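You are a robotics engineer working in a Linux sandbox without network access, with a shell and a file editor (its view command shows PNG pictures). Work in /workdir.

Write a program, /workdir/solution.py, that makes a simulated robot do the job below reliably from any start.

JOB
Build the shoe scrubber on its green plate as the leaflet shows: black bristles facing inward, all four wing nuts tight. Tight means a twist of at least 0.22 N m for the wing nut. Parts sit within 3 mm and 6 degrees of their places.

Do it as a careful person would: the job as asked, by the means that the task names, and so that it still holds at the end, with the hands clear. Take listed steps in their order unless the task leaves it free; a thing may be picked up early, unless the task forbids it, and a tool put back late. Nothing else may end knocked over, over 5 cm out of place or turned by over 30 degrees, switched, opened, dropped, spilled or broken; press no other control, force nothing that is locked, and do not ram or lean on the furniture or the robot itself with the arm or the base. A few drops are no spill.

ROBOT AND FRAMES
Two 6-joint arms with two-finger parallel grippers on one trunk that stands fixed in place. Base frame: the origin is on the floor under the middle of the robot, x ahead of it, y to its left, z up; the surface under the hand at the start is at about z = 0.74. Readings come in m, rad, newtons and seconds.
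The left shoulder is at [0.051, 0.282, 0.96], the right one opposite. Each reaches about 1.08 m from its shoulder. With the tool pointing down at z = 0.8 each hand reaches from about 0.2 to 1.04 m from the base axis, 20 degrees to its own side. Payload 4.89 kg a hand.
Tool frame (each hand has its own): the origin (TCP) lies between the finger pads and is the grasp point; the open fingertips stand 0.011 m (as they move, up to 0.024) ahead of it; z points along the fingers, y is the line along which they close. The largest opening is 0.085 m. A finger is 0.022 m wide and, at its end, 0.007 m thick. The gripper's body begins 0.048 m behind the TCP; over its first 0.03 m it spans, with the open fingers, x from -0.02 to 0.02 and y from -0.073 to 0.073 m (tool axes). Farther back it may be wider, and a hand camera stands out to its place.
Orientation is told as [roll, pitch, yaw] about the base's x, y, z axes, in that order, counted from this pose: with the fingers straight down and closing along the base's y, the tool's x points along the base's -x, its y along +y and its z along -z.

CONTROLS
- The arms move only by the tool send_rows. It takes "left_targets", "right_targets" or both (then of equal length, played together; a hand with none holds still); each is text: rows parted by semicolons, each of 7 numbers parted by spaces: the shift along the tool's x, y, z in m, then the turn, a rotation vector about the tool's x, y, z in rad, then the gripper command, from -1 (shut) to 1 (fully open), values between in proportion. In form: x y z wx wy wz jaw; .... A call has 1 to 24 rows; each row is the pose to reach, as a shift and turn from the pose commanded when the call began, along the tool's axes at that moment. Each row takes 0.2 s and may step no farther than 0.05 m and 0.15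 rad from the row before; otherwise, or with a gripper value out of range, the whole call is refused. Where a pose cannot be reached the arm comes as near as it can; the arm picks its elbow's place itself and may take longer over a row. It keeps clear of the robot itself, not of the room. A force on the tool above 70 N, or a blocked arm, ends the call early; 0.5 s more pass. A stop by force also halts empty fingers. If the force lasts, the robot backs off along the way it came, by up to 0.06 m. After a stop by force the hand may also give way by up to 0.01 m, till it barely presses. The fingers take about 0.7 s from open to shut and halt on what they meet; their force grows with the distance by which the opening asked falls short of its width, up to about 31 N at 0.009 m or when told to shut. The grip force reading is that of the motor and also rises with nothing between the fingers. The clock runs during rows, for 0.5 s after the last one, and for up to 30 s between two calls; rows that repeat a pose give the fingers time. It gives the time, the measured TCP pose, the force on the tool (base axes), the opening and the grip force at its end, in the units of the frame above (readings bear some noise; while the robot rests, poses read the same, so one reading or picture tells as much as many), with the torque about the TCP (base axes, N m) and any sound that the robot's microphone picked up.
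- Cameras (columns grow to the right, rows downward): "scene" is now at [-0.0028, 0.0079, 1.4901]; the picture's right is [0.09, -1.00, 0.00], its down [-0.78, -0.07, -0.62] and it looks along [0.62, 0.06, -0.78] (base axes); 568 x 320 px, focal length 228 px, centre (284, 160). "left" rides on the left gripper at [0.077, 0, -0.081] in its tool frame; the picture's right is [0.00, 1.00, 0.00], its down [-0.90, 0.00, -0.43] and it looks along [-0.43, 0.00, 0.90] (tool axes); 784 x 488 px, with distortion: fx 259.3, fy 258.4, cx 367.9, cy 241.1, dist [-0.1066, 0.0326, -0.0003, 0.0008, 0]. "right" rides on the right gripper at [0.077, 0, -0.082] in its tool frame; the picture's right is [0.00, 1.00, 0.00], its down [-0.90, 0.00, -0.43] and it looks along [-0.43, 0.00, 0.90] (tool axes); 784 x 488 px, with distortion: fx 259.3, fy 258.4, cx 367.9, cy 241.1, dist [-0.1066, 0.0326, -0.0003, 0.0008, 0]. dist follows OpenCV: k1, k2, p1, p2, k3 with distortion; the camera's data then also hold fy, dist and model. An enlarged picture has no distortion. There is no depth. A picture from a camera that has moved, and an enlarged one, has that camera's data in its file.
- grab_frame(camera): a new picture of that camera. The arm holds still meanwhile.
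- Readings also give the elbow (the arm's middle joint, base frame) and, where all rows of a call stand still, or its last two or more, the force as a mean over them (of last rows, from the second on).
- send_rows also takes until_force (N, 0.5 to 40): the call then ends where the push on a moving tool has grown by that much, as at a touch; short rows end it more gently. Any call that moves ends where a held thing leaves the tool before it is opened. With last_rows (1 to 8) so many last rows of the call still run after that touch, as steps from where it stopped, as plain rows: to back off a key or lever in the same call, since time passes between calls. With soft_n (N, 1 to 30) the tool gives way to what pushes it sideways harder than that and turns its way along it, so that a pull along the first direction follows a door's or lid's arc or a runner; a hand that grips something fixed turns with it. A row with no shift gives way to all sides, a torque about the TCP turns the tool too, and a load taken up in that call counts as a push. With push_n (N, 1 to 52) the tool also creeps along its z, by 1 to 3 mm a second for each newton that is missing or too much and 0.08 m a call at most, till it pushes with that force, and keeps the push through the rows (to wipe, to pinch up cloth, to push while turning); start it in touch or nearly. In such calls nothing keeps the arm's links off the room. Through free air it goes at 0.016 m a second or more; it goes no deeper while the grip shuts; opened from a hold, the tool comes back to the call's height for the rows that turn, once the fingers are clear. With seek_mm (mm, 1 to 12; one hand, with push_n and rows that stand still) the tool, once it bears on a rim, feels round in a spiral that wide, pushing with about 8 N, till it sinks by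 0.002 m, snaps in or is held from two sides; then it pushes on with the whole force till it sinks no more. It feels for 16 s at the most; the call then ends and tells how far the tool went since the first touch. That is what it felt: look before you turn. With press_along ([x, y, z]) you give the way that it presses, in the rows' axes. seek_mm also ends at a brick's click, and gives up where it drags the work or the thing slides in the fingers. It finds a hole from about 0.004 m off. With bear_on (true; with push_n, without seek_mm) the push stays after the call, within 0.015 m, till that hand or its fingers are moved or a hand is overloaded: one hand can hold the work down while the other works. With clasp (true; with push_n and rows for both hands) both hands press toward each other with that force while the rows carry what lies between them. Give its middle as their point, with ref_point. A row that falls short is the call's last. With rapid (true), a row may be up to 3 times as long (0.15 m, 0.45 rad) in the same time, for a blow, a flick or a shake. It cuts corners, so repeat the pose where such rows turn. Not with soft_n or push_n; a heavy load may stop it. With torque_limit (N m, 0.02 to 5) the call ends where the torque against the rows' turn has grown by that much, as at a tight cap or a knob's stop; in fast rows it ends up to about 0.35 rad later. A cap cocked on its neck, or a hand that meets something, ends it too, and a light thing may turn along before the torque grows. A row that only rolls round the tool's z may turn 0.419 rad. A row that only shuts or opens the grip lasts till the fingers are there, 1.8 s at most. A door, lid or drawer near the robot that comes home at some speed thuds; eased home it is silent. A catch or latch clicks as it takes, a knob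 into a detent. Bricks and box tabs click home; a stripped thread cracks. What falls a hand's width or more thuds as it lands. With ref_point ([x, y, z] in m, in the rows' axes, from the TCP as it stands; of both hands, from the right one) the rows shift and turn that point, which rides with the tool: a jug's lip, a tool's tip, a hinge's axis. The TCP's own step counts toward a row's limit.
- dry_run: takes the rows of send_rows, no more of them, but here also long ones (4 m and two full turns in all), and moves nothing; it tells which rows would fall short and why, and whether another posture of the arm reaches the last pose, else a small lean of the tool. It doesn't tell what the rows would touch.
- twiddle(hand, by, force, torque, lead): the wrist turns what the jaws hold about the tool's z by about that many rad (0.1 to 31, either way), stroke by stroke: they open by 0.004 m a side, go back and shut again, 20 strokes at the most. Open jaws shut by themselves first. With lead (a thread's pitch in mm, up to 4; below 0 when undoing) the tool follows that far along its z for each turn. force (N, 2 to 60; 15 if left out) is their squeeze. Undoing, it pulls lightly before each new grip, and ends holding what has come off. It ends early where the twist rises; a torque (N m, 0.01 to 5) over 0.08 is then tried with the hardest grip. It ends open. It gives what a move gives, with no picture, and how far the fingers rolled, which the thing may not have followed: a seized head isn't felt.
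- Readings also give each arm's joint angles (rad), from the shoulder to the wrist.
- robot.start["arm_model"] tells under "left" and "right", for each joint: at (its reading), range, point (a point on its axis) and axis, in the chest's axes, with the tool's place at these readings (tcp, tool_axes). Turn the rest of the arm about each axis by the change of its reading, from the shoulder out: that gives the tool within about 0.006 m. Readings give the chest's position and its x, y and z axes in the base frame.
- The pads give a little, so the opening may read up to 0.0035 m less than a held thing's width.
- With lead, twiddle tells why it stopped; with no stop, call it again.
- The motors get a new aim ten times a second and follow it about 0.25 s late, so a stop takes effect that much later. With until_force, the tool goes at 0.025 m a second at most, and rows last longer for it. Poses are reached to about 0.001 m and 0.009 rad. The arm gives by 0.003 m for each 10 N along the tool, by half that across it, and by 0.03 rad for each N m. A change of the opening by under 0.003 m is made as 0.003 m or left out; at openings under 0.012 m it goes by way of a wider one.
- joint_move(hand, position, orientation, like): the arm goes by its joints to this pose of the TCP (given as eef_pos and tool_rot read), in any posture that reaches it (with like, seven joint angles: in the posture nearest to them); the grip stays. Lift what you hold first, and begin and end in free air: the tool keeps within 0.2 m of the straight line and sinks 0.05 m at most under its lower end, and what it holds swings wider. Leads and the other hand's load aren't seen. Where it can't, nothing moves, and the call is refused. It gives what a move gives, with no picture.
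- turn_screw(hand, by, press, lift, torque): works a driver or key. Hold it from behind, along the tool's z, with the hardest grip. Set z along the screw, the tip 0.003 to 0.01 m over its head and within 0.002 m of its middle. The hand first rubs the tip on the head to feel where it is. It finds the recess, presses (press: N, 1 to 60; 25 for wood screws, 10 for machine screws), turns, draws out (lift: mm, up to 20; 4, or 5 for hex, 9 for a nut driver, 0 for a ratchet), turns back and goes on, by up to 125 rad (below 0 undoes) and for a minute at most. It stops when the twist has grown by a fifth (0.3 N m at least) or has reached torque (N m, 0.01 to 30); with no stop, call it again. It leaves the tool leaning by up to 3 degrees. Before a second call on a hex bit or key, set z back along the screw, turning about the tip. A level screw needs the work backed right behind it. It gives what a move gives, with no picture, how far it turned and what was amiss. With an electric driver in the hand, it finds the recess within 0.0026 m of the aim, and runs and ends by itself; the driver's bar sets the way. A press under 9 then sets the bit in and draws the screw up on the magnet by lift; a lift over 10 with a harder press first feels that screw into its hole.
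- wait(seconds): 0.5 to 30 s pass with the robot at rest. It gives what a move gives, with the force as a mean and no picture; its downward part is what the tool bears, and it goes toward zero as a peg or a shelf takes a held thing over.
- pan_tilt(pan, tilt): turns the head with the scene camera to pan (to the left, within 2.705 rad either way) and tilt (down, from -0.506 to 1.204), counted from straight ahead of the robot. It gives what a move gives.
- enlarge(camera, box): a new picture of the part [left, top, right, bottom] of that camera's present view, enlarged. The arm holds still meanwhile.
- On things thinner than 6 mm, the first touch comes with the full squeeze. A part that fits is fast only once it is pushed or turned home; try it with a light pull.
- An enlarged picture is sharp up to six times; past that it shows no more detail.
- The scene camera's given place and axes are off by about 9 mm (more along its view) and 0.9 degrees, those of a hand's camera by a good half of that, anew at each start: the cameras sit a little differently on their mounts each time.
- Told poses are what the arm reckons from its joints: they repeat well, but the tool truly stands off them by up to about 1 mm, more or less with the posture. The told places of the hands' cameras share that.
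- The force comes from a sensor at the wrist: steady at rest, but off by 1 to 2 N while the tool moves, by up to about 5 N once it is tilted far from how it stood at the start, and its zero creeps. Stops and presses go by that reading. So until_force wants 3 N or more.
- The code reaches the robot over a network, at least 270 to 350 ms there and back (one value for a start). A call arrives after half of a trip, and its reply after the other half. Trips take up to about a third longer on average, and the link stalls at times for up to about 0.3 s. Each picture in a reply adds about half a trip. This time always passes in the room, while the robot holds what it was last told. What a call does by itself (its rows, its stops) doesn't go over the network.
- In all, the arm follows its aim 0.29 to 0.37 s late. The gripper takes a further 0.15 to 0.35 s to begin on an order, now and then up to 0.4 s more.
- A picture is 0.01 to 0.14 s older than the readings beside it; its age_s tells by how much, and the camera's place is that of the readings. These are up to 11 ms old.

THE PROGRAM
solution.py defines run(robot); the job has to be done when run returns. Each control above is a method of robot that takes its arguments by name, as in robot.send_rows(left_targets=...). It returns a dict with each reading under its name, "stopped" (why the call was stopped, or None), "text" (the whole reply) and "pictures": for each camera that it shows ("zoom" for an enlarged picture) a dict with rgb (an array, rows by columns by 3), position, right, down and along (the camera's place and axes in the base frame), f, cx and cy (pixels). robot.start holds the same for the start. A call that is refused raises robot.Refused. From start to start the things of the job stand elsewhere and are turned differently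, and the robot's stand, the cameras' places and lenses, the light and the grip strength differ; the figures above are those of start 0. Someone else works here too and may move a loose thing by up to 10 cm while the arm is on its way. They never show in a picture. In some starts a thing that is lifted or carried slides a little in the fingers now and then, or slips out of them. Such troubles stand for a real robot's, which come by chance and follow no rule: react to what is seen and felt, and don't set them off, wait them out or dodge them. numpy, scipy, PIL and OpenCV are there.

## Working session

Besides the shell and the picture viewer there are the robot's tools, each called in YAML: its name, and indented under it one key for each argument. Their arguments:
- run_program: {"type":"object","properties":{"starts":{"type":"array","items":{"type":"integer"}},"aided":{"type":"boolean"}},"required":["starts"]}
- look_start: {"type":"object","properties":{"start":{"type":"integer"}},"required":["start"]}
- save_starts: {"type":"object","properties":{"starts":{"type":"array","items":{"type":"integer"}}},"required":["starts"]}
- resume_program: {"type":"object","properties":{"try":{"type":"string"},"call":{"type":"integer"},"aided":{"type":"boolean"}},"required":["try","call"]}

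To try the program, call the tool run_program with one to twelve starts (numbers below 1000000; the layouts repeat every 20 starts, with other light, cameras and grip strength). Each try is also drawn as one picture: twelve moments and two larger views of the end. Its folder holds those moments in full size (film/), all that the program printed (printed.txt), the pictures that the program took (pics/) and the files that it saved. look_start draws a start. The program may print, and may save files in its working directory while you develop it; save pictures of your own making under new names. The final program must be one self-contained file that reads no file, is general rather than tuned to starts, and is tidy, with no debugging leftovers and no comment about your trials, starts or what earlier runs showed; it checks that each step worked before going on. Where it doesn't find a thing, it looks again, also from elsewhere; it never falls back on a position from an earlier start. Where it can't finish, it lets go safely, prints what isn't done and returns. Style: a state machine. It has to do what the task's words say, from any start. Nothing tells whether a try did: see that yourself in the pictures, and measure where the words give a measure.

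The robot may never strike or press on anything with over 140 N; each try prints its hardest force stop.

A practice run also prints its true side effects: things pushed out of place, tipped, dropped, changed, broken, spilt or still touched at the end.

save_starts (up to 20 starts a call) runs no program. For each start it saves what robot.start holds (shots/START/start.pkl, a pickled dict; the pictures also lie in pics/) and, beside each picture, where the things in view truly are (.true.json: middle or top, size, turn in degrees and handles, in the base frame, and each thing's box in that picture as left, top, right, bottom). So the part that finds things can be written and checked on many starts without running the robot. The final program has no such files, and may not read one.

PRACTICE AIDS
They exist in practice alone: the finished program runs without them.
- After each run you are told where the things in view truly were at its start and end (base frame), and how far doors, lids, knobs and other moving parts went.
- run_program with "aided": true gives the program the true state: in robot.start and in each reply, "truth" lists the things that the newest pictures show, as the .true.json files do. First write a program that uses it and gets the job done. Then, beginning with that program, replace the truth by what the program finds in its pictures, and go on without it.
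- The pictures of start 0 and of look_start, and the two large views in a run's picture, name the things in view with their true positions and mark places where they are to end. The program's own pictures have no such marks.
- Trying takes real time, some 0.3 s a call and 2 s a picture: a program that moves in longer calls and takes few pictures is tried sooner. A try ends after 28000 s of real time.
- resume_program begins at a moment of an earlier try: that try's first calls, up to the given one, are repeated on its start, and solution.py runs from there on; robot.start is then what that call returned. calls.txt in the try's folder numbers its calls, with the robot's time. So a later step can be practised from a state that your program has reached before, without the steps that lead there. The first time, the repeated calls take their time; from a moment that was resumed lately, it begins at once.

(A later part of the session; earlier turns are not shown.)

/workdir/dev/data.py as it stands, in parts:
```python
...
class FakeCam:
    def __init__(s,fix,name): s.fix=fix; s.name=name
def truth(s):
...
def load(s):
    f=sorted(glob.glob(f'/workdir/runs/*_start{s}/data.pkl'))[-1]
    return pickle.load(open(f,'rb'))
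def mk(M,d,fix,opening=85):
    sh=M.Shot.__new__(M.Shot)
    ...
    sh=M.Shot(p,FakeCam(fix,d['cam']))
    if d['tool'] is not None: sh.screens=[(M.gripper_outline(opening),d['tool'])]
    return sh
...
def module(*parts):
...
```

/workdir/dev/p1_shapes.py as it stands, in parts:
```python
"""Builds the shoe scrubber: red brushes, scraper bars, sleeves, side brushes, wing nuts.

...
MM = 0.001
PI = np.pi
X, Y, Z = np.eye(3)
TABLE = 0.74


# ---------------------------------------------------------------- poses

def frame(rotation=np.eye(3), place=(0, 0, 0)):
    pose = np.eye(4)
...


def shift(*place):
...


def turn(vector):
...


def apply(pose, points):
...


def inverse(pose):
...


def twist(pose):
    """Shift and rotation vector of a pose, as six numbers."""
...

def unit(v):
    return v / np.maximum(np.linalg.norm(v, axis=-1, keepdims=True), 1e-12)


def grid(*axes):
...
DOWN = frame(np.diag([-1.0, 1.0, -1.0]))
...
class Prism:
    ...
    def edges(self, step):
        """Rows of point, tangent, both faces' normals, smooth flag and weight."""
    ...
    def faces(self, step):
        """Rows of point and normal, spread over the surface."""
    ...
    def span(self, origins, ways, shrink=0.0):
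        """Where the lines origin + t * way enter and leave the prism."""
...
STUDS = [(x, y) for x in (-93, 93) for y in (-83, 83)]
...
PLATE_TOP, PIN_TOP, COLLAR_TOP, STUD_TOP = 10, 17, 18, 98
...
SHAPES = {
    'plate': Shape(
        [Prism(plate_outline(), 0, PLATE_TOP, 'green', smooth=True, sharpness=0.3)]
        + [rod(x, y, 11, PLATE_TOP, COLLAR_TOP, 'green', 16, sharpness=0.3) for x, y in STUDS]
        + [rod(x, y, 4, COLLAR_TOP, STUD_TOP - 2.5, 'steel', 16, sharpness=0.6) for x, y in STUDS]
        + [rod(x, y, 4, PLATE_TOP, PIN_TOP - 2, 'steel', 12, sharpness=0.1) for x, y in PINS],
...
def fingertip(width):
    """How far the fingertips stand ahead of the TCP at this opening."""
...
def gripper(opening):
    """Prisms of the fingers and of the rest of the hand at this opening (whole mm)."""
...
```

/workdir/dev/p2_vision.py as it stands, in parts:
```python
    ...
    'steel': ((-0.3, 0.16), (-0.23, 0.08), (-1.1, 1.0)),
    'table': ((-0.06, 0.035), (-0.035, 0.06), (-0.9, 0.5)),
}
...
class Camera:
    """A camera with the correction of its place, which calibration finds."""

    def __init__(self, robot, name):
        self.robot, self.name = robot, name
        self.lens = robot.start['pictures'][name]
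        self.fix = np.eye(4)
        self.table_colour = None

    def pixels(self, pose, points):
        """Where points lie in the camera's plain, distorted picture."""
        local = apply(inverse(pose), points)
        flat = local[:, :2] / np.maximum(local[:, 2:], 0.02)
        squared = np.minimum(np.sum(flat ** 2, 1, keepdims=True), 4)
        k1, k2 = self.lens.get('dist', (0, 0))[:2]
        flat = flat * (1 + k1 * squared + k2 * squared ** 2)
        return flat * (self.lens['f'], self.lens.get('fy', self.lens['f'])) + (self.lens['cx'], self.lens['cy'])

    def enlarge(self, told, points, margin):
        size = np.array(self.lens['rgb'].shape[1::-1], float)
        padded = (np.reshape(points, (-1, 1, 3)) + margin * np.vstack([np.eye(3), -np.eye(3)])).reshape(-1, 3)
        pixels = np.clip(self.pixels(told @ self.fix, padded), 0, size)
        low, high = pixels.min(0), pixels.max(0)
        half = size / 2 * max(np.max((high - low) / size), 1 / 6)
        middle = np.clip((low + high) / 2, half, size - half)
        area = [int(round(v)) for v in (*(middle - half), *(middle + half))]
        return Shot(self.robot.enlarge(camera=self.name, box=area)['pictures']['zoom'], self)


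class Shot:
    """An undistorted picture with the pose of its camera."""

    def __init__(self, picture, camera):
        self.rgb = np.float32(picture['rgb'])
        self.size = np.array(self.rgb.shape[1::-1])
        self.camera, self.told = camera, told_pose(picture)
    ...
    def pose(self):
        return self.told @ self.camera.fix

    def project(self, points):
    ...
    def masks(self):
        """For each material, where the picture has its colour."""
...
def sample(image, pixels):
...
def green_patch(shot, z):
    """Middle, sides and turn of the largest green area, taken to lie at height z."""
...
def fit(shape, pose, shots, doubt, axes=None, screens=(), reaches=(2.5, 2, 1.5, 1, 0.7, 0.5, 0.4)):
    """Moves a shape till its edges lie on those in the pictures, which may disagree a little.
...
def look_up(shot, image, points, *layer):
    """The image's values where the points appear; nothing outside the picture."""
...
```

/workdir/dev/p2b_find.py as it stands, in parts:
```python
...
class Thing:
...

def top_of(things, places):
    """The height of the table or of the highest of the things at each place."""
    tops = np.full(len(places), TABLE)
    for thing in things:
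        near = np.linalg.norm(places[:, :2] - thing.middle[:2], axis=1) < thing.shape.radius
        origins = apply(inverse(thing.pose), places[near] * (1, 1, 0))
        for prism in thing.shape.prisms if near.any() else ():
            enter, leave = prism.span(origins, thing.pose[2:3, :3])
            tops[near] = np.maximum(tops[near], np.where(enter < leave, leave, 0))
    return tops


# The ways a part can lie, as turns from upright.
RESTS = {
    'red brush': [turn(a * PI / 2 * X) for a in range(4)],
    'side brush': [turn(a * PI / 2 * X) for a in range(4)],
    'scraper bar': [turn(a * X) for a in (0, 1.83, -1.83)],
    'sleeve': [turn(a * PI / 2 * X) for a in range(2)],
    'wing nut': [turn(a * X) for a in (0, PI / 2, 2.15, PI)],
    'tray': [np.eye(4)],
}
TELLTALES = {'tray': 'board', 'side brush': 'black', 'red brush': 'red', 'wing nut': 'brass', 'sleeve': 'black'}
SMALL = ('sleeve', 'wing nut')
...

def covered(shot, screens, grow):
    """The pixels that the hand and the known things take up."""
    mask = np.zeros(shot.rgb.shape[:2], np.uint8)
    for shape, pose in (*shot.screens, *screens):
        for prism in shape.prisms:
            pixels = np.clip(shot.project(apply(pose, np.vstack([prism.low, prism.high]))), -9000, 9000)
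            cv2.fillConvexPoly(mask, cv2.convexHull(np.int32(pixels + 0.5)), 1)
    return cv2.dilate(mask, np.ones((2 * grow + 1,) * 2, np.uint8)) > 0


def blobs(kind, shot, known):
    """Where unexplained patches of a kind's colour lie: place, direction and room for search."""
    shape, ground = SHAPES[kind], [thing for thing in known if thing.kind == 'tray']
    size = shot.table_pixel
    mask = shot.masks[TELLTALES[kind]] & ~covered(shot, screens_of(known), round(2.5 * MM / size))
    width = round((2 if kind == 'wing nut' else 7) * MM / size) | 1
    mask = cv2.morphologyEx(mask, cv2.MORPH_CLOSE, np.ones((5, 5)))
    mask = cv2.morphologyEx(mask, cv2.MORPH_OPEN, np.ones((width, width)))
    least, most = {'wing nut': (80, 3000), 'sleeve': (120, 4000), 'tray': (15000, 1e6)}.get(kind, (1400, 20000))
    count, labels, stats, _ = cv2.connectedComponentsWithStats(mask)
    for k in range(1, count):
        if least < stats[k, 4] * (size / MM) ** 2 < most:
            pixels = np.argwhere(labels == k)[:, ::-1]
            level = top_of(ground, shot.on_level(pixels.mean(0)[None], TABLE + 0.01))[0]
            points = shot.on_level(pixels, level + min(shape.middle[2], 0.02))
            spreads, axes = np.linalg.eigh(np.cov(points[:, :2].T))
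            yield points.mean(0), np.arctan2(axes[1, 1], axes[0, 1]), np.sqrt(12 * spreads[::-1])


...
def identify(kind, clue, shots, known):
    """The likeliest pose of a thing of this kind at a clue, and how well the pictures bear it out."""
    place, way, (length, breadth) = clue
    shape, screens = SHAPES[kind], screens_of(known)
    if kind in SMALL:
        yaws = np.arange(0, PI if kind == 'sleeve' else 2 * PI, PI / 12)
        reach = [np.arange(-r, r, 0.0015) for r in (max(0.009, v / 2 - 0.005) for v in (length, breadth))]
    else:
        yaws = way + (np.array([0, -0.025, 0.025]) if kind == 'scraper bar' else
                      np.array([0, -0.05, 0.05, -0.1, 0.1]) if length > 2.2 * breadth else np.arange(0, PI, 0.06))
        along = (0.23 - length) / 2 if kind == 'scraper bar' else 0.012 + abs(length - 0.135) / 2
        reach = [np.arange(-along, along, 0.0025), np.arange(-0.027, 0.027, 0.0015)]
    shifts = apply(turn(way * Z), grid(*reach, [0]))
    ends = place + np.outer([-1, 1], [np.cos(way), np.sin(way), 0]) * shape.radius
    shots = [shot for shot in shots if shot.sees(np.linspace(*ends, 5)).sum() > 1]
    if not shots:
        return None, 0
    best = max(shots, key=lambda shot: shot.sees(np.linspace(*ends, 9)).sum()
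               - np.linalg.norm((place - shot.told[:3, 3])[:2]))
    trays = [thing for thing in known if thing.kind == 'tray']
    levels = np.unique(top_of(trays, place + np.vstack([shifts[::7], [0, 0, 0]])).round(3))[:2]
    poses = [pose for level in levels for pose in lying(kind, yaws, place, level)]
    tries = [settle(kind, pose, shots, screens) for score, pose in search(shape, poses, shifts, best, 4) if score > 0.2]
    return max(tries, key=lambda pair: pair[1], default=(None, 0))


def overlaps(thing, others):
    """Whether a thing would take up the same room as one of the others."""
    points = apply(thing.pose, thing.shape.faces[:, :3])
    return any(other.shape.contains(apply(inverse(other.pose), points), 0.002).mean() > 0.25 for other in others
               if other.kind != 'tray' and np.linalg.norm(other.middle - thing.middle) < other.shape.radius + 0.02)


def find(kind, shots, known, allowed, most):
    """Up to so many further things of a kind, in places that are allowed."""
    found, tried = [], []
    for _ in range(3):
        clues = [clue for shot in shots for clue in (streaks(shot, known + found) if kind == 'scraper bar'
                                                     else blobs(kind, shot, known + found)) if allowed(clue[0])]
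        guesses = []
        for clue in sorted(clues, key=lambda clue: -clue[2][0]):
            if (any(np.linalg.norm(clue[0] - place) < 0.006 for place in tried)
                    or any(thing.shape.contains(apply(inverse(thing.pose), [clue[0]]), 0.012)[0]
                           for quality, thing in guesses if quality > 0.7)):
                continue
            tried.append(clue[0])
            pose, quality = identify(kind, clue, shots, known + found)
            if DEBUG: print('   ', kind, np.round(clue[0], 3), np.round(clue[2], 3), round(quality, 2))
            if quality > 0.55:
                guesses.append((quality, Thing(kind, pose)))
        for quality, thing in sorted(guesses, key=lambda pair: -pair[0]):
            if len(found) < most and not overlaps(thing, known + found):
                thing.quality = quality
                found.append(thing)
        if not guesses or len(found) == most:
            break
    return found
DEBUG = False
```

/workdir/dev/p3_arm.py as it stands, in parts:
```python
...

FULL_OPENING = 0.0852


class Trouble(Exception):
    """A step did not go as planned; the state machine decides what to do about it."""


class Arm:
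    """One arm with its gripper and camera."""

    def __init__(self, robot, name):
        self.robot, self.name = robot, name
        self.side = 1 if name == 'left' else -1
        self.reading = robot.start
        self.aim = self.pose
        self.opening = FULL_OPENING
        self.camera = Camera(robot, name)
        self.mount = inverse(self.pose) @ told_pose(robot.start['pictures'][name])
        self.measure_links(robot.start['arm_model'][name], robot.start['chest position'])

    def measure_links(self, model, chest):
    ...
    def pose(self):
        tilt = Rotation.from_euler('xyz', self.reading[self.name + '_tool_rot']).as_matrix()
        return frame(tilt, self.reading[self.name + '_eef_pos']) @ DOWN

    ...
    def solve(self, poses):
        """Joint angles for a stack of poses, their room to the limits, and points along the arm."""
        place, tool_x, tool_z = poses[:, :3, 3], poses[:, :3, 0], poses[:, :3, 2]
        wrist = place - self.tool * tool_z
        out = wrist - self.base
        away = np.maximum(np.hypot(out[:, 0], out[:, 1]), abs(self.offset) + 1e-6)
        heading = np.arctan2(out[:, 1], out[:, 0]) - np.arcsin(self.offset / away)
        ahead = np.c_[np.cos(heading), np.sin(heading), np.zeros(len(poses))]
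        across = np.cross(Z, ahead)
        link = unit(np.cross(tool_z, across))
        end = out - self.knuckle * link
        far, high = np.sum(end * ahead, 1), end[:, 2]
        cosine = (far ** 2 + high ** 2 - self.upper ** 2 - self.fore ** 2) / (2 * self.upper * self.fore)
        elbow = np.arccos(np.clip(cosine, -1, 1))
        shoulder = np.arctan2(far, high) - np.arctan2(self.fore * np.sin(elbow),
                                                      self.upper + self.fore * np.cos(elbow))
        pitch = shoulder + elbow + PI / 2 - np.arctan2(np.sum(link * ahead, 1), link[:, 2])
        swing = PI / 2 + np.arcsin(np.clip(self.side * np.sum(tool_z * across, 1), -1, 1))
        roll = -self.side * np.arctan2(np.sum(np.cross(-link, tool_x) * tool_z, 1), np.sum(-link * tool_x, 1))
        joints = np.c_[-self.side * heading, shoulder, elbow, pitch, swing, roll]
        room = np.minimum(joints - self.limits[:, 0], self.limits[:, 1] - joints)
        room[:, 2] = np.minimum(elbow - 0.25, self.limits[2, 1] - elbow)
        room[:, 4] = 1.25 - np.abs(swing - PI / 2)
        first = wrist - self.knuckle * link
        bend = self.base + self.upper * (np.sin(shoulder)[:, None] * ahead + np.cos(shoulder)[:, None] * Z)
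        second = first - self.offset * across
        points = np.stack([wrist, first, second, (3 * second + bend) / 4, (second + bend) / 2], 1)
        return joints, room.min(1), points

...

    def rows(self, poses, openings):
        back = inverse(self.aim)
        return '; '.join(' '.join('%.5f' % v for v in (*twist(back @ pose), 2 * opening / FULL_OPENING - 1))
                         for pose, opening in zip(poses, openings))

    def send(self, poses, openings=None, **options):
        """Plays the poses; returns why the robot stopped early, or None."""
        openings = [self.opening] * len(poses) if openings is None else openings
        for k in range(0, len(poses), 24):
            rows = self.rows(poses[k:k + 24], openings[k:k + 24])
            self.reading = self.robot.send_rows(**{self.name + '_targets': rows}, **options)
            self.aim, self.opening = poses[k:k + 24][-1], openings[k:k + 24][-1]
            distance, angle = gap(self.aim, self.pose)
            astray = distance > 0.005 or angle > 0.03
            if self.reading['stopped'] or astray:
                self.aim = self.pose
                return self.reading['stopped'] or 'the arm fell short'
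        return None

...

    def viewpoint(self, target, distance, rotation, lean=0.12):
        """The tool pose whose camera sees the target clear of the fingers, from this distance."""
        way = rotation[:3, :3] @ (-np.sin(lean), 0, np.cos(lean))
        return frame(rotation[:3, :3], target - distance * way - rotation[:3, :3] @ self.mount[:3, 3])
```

```bash
cd /workdir/dev && python3 - <<'EOF'
s=open('p2_vision.py').read()
s=s.replace("""    'table': ((-0.06""","""    'paper': ((0.035, 0.17), (-0.17, 0.0), (0.1, 1.2)),
    'table': ((-0.06""")
s=s.replace('''    """A camera with the correction of its place, which calibration finds."""''','''    """A camera with what calibration finds: fix mends its mount, bias the frame that its place is told in."""''')
s=s.replace('''        self.fix = np.eye(4)
        self.table_colour = None
''','''        self.fix, self.bias = np.eye(4), np.eye(4)
        self.table_colour = None
''')
s=s.replace("pixels = np.clip(self.pixels(told @ self.fix, padded), 0, size)","pixels = np.clip(self.pixels(pose @ self.fix, padded), 0, size)").replace("def enlarge(self, told, points, margin):","def enlarge(self, pose, points, margin):")
s=s.replace('''        return Shot(self.robot.enlarge(camera=self.name, box=area)['pictures']['zoom'], self)
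''','''        return Shot(self.robot.enlarge(camera=self.name, box=area)['pictures']['zoom'], self)

    def learn_table(self, shot, plate):
        """Takes the table's colour from the bare stretch in front of the plate."""
        pixels = shot.project(plate[:3, 3] + grid(np.linspace(-0.27, -0.16, 20), np.linspace(-0.12, 0.12, 30), [0]))
        if shot.holds(pixels).sum() < 50:
            raise Trouble('the table in front of the plate is out of view')
        self.table_colour = np.median(sample(shot.rgb, pixels[None, shot.holds(pixels)])[0], 0)
''')
s=s.replace("return self.told @ self.camera.fix","return self.camera.bias @ self.told @ self.camera.fix")
open('p2_vision.py','w').write(s)

s=open('p1_shapes.py').read()
s=s.replace('''TABLE = 0.74
''','''TABLE = 0.74


class Trouble(Exception):
    """A step did not go as planned; the state machine decides what to do about it."""
''')
s=s.replace('''def unit(v):''','''def about(point, vector):
    """A turn about an axis through the point."""
    return shift(point) @ turn(vector) @ shift(-np.asarray(point))


def unit(v):''')
open('p1_shapes.py','w').write(s)

s=open('p3_arm.py').read()
a=s.index("class Trouble"); b=s.index("class Arm:")
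s=s[:a]+s[b:]
s=s.replace('''FULL_OPENING = 0.0852
''','''FULL_OPENING = 0.0852
LINK_RADII = np.array([0.055, 0.055, 0.055, 0.045, 0.045, 0.07])
''')
s=s.replace('''        self.aim = self.pose
        self.opening = FULL_OPENING
        self.camera = Camera(robot, name)
''','''        self.camera = Camera(robot, name)
        self.aim, self.opening = self.pose, FULL_OPENING
        self.held = self.in_hand = None
''')
s=s.replace("return frame(tilt, self.reading[self.name + '_eef_pos']) @ DOWN","return self.camera.bias @ frame(tilt, self.reading[self.name + '_eef_pos']) @ DOWN")
s=s.replace("(3 * second + bend) / 4, (second + bend) / 2], 1)","(3 * second + bend) / 4, (second + bend) / 2, bend], 1)")
a=s.index("    def rows(self"); b=s.index("    def send(self")
s=s[:a]+'''    def rows(self, poses, openings):
        back, rows = inverse(self.aim), [np.zeros(7)]
        for pose, opening in zip(poses, openings):
            row = np.r_[twist(back @ pose), 2 * opening / FULL_OPENING - 1]
            if row[3:6] @ rows[-1][3:6] < -4:
                row[3:6] -= 2 * PI * unit(row[3:6])
            rows.append(row)
        return '; '.join(' '.join('%.5f' % v for v in row) for row in rows[1:])

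'''+s[b:]
s=s.replace('''    def viewpoint(self, target, distance, rotation, lean=0.12):''','''    def viewpoint(self, target, distance, rotation, lean):''')
open('p3_arm.py','w').write(s)

s=open('p2b_find.py').read()
a=s.index("def top_of("); b=s.index("# The ways a part can lie")
s=s[:a]+'''def top_of(things, places):
    """The height of the table or of the highest of the things at each place."""
    tops = np.full(len(places), TABLE)
    for thing in things:
        for prism in thing.shape.prisms:
            corners = apply(thing.pose, np.vstack([prism.low, prism.high]))[:, :2]
            near = np.all((places[:, :2] > corners.min(0)) & (places[:, :2] < corners.max(0)), 1)
            enter, leave = prism.span(apply(inverse(thing.pose), places[near] * (1, 1, 0)), thing.pose[2:3, :3])
            tops[near] = np.maximum(tops[near], np.where(enter < leave, leave, 0))
    return tops


'''+s[b:]
s=s.replace("""    'tray': [np.eye(4)],
""","").replace("{'tray': 'board', ","{").replace(", 'tray': (15000, 1e6)","")
s=s.replace('''def covered(shot''','''def rested(kind, pose):
    """The same pose, levelled where it is within the pictures' error of a way to rest."""
    middle = SHAPES[kind].middle
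    if kind == 'sleeve':
        pose = pose @ about(middle, PI * X * (pose[2, 2] < 0))
        pose = pose @ turn(-np.arctan2(pose[2, 0], pose[2, 1]) * Z * (pose[2, 2] < 0.9))
    for rest in RESTS[kind]:
        for up in (rest[2, :3], rest[2, :3] * (1, -1, 1)):
            if up @ pose[2, :3] > np.cos(0.035 if kind == 'scraper bar' else 0.06):
                return pose @ about(middle, np.cross(up, pose[2, :3]))
    return pose


def covered(shot''')
s=s.replace('''    trays = [thing for thing in known if thing.kind == 'tray']
    levels = np.unique(top_of(trays, place + np.vstack([shifts[::7], [0, 0, 0]])).round(3))[:2]
''','''    levels, counts = np.unique(top_of(known, place + shifts).round(3), return_counts=True)
    levels = levels[np.argsort(-counts)[:2]]
''')
s=s.replace('''def overlaps(''','''MAP_X, MAP_Y = np.arange(0.1, 1.3, 0.004), np.arange(-0.8, 0.85, 0.004)


def top_view(shots, colours, level):
    """For each colour, a map of the level: 1 where the sharpest pictures show it, nan where none looks."""
    places, votes, total = grid(MAP_X, MAP_Y, [level]), 0, 0
    for shot in shots:
        weight = look_up(shot, ~covered(shot, (), 4), places) / shot.table_pixel ** 2
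        votes = votes + weight * np.array([look_up(shot, shot.masks[name], places) for name in colours])
        total = total + weight
    return (votes / np.where(total > 0, total, np.nan)).reshape(len(colours), len(MAP_X), -1)


def find_boards(kind, shots, screens=()):
    """The plates or trays that the pictures show as large patches of their colour."""
    shape, found = SHAPES[kind], []
    mask = np.uint8(top_view(shots, [shape.prisms[0].colour], TABLE + 0.009)[0] > 0.45)
    mask = cv2.morphologyEx(cv2.morphologyEx(mask, cv2.MORPH_OPEN, np.ones((2, 2))), cv2.MORPH_CLOSE, np.ones((7, 7)))
    for contour in cv2.findContours(mask, cv2.RETR_EXTERNAL, cv2.CHAIN_APPROX_SIMPLE)[0]:
        middle, sides, angle = cv2.minAreaRect(np.float32([(MAP_X[i], MAP_Y[j]) for j, i in contour[:, 0]]))
        if 0.18 < min(sides) and max(sides) < 0.33:
            yaws = (np.radians(angle + np.array([0, 90])) + PI / 2) % PI - PI / 2
            tries = [fit(shape, shift(*middle, TABLE) @ turn(yaw * Z), shots, (0.01, 0.01, 2e-4, 1e-3, 1e-3, 0.05),
                         screens=screens, reaches=(8, 6, 4, 2.5, 1.5, 1, 0.7)) for yaw in yaws]
            pose, share = max(tries, key=lambda pair: pair[1])
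            if DEBUG: print(kind, twist(pose).round(3), [round(t[1], 2) for t in tries])
            if share > 0.35:
                found.append(Thing(kind, pose))
    return found


def overlaps(''')
s=s.replace("guesses.append((quality, Thing(kind, pose)))","guesses.append((quality, Thing(kind, rested(kind, pose))))")
open('p2b_find.py','w').write(s)
s=open('data.py').read().replace("s.fix=fix; s.name=name","s.fix=fix; s.name=name; s.bias=np.eye(4)"); open('data.py','w').write(s)
EOF
cat > p4_plan.py <<'EOF'


# ---------------------------------------------------------------- room to move

def run_of(flags, axis, inside):
    """The ends of the stretch round a point of the axis in which the flags are mostly set."""
    gaps = axis[np.convolve(~flags, np.ones(3), 'same') > 2]
    return max(gaps[gaps < inside], default=axis[0]) + 0.006, min(gaps[gaps > inside], default=axis[-1]) - 0.006


class Room:
    """The table's edges, the walls on its left and behind it, and the leaflet that leans back under a shelf."""

    def __init__(self, shots, plate):
        x, y = plate[:2, 3]
        table, paper, board, green = np.nan_to_num(top_view(shots, ('table', 'paper', 'board', 'green'), TABLE))
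        near, aside = np.abs(MAP_X - x + 0.12) < 0.14, np.abs(MAP_Y - y)
        self.right, self.left = run_of(table[near].mean(0) > 0.2, MAP_Y, y)
        self.front = run_of((table + green)[:, aside < 0.15].mean(1) > 0.3, MAP_X, x - 0.2)[0]
        self.back = run_of(table[:, (aside > 0.33) & (aside < 0.53)].mean(1) > 0.15, MAP_X, x)[1]
        self.foot = run_of(paper[:, aside < 0.12].mean(1) < 0.3, MAP_X, x)[1]
        self.leaflet = run_of(table[np.abs(MAP_X - self.foot - 0.025) < 0.015].mean(0) < 0.5, MAP_Y, y)
        if self.left - self.right < 0.8 or self.back - self.front < 0.5 or self.foot > self.back:
            raise Trouble('the table and the leaflet are not made out')

    def holds(self, place):
        """Whether a part can lie here."""
        x, y = place[:2]
        return (self.front + 0.01 < x < self.back - 0.03 and self.right + 0.01 < y < self.left - 0.02
                and (x < self.foot or not self.leaflet[0] < y < self.leaflet[1]))

    def clears(self, points, radius):
        """Whether balls round the points (along the last but one axis) all keep off walls, shelf and leaflet."""
        x, y, z = np.moveaxis(points, -1, 0)
        beside = (y + radius < self.leaflet[0]) | (y - radius > self.leaflet[1]) | (z - radius > TABLE + 0.28)
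        return np.all((y + radius < self.left + 0.008) & (x + radius < self.back)
                      & ((z + radius < TABLE + 0.6) | (x + radius < self.foot))
                      & (beside | (x + 1.2 * radius < self.foot + 0.6 * (z - TABLE))), -1)


class Terrain:
    """The heights of the things on the table, on a millimetre grid, grown sideways by several margins."""
    ORIGIN, SIZE = np.array([0.1, -0.75]), np.array([1150, 1550])
    PRICES = np.array([np.inf, 6, 3, 1.5, 0.5, 0])      # for no room, and for 0, 2, 4, 8 and 16 mm

    def __init__(self, things):
        top = np.full(self.SIZE, TABLE, np.float32)
        for thing in things:
            low, high = (self.cells(ends) for ends in (thing.corners.min(0), thing.corners.max(0) + MM))
            places = grid(*map(np.arange, low, high), [0]) * MM + np.r_[self.ORIGIN + MM / 2, 0]
            patch = top[low[0]:high[0], low[1]:high[1]]
            patch[:] = np.maximum(patch, top_of([thing], places).reshape(patch.shape))
        self.levels = [top]
        for steps in (1, 1, 2, 4):
            self.levels.append(cv2.dilate(self.levels[-1], cv2.getStructuringElement(cv2.MORPH_ELLIPSE, (5, 5)),
                                          iterations=steps))

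    def cells(self, points):
        return np.clip(((points[..., :2] - self.ORIGIN) / MM).astype(int), 0, self.SIZE - 1)

    def headroom(self, points):
        """For each margin, the least height of the points (along the last but one axis) over the things."""
        cells = self.cells(points) @ (self.SIZE[1], 1)
        return np.array([np.min(points[..., 2] - level.ravel()[cells], -1) for level in self.levels])

    def free_radius(self, places, room):
        """How far the places are from things and from the table's edges."""
        away = cv2.distanceTransform(np.uint8(self.levels[0] < TABLE + MM), cv2.DIST_L2, 3) * MM
        cells, x, y = self.cells(places), places[..., 0], places[..., 1]
        return np.min([away[cells[..., 0], cells[..., 1]], x - room.front, room.foot - x,
                       room.left - 0.15 - y, y - room.right], 0)


@lru_cache(maxsize=None)
def hand_points(opening, width):
    """Points on the fingers, both as they open and as they grip (whole mm), and on the rest of the hand."""
    fingers = [prism.edges(3 * MM)[:, :3] for size in {opening, width} for prism in gripper(size)[0]]
    body = [rows[:, :3] for prism in gripper(opening)[1] for rows in (prism.edges(0.014), prism.faces(0.014))]
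    return np.vstack(fingers), np.vstack(body)


def carried(poses, points):
    """The points as each of a stack of poses carries them."""
    return np.float32(points) @ np.float32(poses[:, :3, :3]).transpose(0, 2, 1) + np.float32(poses[:, None, :3, 3])


# ---------------------------------------------------------------- grips and seats

class Grip:
    """A tool pose in a part's frame: the pads meet the part at a point that lies depth behind their tips."""

    def __init__(self, point, width, price=0.0, pitch=0.0, side=np.eye(4), depth=6, aside=0):
        self.width, self.price = width * MM, price + abs(aside) / 20
        self.point = np.array([aside * MM, 0, fingertip(self.width) - depth * MM])
        self.pose = shift(np.array(point) * MM) @ side @ DOWN @ turn(pitch * Y) @ shift(-self.point)


PITCHES = (0, 0.3, -0.3, 0.55, -0.55)
ROUND = np.radians(np.arange(-175, 180, 10))
GRIPS = {
    'red brush': [Grip((x, 0, 13 + 10 * abs(a)), 32, abs(x) / 15 + 6 * abs(a), a)
                  for x in (0, 25, -25) for a in PITCHES],
    'scraper bar': [Grip((x, 0, 20), 4, abs(x) / 50 + 6 * abs(a), a) for x in (0, 25, -25) for a in PITCHES],
    'side brush': [Grip((x, 13.4, 14), 52.8, abs(x) / 15 + 6 * abs(a), a, turn(b * Z))
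                   for x in (0, 25, -25) for a in PITCHES for b in (0, PI)],
    'sleeve': [Grip((0, 0, 20), 19, 6 * abs(a), a) for a in PITCHES],
    'wing nut': [Grip((0, 0, 9), 15.4)],
}
# Grips that only serve to turn a part upright or to get it out of a tight spot.
SPARE_GRIPS = {
    'red brush': [Grip((x, 0, 20), 40, 3 * abs(a), a, turn(PI / 2 * X)) for x in (52, -52) for a in PITCHES],
    'scraper bar': [Grip((x, -3, 2), 4, 3 * abs(a), a, turn(PI / 2 * X)) for x in (63, -63) for a in PITCHES],
    'side brush': [Grip((x, y, 15), 30, 3 * abs(a), a, turn(b * X))
                   for x in (55, -55) for a in PITCHES for y, b in ((0, PI / 2), (6, -PI / 2))],
    'sleeve': [Grip((0, 0, 18), 19, 0, a, aside=d) for a in ROUND[9:-9] for d in (0, 5, -5)]
    + [Grip((0, y, 15), 30, 1 + y / 5, 0, turn(-PI / 2 * X)) for y in (0, 7)],
    'wing nut': [Grip((0, 0, 15), 38.6, (5 - depth), a, turn(PI / 2 * Z), depth, d)
                 for a in ROUND for depth, d in ((5, 0), (5, 5.5), (5, -5.5), (3, 0), (3, 5), (3, -5))],
}
HALF_TURNS = [np.eye(4), turn(PI * Z)]
ALL_TURNS = [turn(a * Z) for a in np.arange(24) * PI / 12]
ALIKE = {       # the turns that leave a part looking the same
    'red brush': HALF_TURNS, 'scraper bar': HALF_TURNS, 'wing nut': HALF_TURNS,
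    'side brush': [np.eye(4), about((0, 0, 0.015), PI * Y)],
    'sleeve': [a @ b for a in ALL_TURNS for b in (np.eye(4), about((0, 0, 0.015), PI * Y))],
}


class Seat:
    """A part's place on the plate, and the height of the pins or studs that it goes over."""

    def __init__(self, kind, x, y, z, yaw=0.0, entry=STUD_TOP):
        self.kind, self.pose = kind, shift(np.array([x, y, z]) * MM) @ turn(yaw * Z)
        self.drop = (entry - z) * MM
        self.thing, self.done, self.tries = None, False, 0

    def poses(self, plate):
        turns = ALL_TURNS if self.kind in SMALL else ALIKE[self.kind]
        return [plate @ self.pose @ same for same in turns]

    def takes(self, thing, plate):
        """Whether the thing sits here as the leaflet shows."""
        local = [inverse(plate @ self.pose) @ thing.pose @ same for same in ALIKE[self.kind]]
        high = self.drop - 0.002 if self.kind == 'wing nut' else 0.0025
        return thing.kind == self.kind and any(
            np.hypot(*pose[:2, 3]) < 0.003 and -0.003 < pose[2, 3] < high and pose[2, 2] > np.cos(0.1)
            and (self.kind in SMALL or pose[0, 0] > np.cos(0.05)) for pose in local)


def leaflet_steps():
    return [[Seat('red brush', 0, 0, PLATE_TOP, PI / 2, PIN_TOP)],
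            [Seat('red brush', x, 0, PLATE_TOP, PI / 2, PIN_TOP) for x in (-50, 50)],
            [Seat('scraper bar', 0, y, COLLAR_TOP) for y in (-83, 83)],
            [Seat('sleeve', x, y, 22) for x, y in STUDS],
            [Seat('side brush', x, 0, 52, np.sign(x) * PI / 2) for x in (-93, 93)],
            [Seat('wing nut', x, y, 82) for x, y in STUDS]]
EOF
cat > t9.py <<'EOF'
from data import *
import time
M=module('p1_shapes','p2_vision','p2b_find','p3_arm','p4_plan'); from M import *
M.DEBUG=False
for s in map(int,sys.argv[1:]):
    d=load(s); t0=time.time(); plate=d['left']['plate'].copy(); plate[2,3]=.74
    sc=mk(M,d['scene'][0],np.eye(4)); mid=green_patch(sc,.75)[0]
    Camera.learn_table(sc.camera,sc,shift(*mid,.74))
    f=lambda r:'%.3f %.3f | %.3f %.3f | %.3f %.3f %.3f'%(r.left,r.right,r.front,r.back,r.foot,*r.leaflet)
    r0=Room([sc],shift(*mid,.74)); sc.camera.bias=shift(*(plate[:2,3]-mid),0)
    S=[]
    for a in('left','right'):
        Q=[mk(M,x,d[a]['fix']) for x in d[a]['survey']]
        Camera.learn_table(Q[0].camera,Q[0],plate)
        for q in Q: q.camera.table_colour=Q[0].camera.table_colour
        S+=Q
    r=Room(S+[sc],plate)
    print(s,f(r0),' || ',f(r),[twist(t.pose)[[0,1,5]].round(3).tolist() for t in find_boards('tray',S)],[(twist(inverse(plate)@t.pose)[[0,1,5]]).round(3).tolist() for t in find_boards('plate',S)],'%.0fs'%(time.time()-t0))
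EOF
python3 t9.py 0 1 2 3 4 5 6 7 9 10 12
```

```text
0 0.654 -0.510 | 0.218 0.998 | 0.806 -0.118 0.330  ||  0.714 -0.502 | 0.234 1.018 | 0.818 -0.102 0.346 [[0.642, 0.396, 0.001], [0.642, -0.169, -0.001]] [[0.002, -0.0, -0.002]] 2s
1 0.606 -0.606 | 0.226 1.022 | 0.814 -0.218 0.230  ||  0.614 -0.602 | 0.230 1.030 | 0.818 -0.206 0.242 [[0.642, -0.269, -0.003], [0.645, 0.287, 0.085]] [[0.002, -0.001, -0.007]] 2s
2 0.650 -0.534 | 0.322 1.098 | 0.898 -0.130 0.302  ||  0.666 -0.554 | 0.334 1.114 | 0.914 -0.134 0.306 [[0.743, -0.221, -0.003], [0.743, 0.335, -0.002]] [[0.002, 0.002, 0.005]] 2s
3 0.626 -0.574 | 0.230 1.022 | 0.810 -0.154 0.286  ||  0.662 -0.554 | 0.234 1.026 | 0.814 -0.130 0.314 [[0.642, 0.329, -0.001], [0.643, -0.22, -0.005]] [[-0.0, -0.002, 3.139]] 2s
4 0.694 -0.498 | 0.386 1.194 | 0.970 -0.178 0.334  ||  0.714 -0.506 | 0.382 1.186 | 0.958 -0.174 0.338 [[0.793, -0.172, 0.002], [0.791, 0.381, 0.002]] [[-0.001, 0.001, 3.141]] 2s
5 0.554 -0.662 | 0.334 1.146 | 0.938 -0.270 0.174  ||  0.566 -0.654 | 0.326 1.138 | 0.926 -0.266 0.182 [[0.742, -0.32, -0.001], [0.741, 0.234, 0.07]] [[0.001, -0.001, -3.125]] 2s
6 0.574 -0.606 | 0.226 0.962 | 0.762 -0.298 0.146  ||  0.614 -0.602 | 0.202 0.966 | 0.766 -0.282 0.158 [[0.592, 0.281, -0.0], [0.593, -0.269, -0.004]] [[-0.001, -0.001, -0.001]] 2s
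7 0.642 -0.546 | 0.366 1.138 | 0.942 -0.146 0.290  ||  0.666 -0.554 | 0.394 1.162 | 0.962 -0.142 0.306 [[0.793, 0.331, -0.003], [0.793, -0.221, -0.002]] [[-0.001, -0.001, -3.139]] 2s
9 0.650 -0.562 | 0.338 1.134 | 0.930 -0.154 0.294  ||  0.662 -0.554 | 0.326 1.126 | 0.914 -0.134 0.318 [[0.743, 0.328, -0.003], [0.758, -0.231, -1.572]] [[-0.0, -0.001, 3.14]] 2s
10 0.670 -0.570 | 0.290 1.126 | 0.906 -0.174 0.282  ||  0.666 -0.554 | 0.266 1.102 | 0.866 -0.170 0.286 [[0.693, 0.33, -0.001], [0.692, -0.219, -0.0]] [[0.0, 0.001, 3.141]] 2s
12 0.646 -0.546 | 0.278 1.058 | 0.866 -0.158 0.286  ||  0.666 -0.550 | 0.286 1.066 | 0.874 -0.154 0.298 [[0.692, 0.331, 0.014], [0.692, -0.219, 0.002]] [[0.001, -0.0, 3.141]] 2s
```

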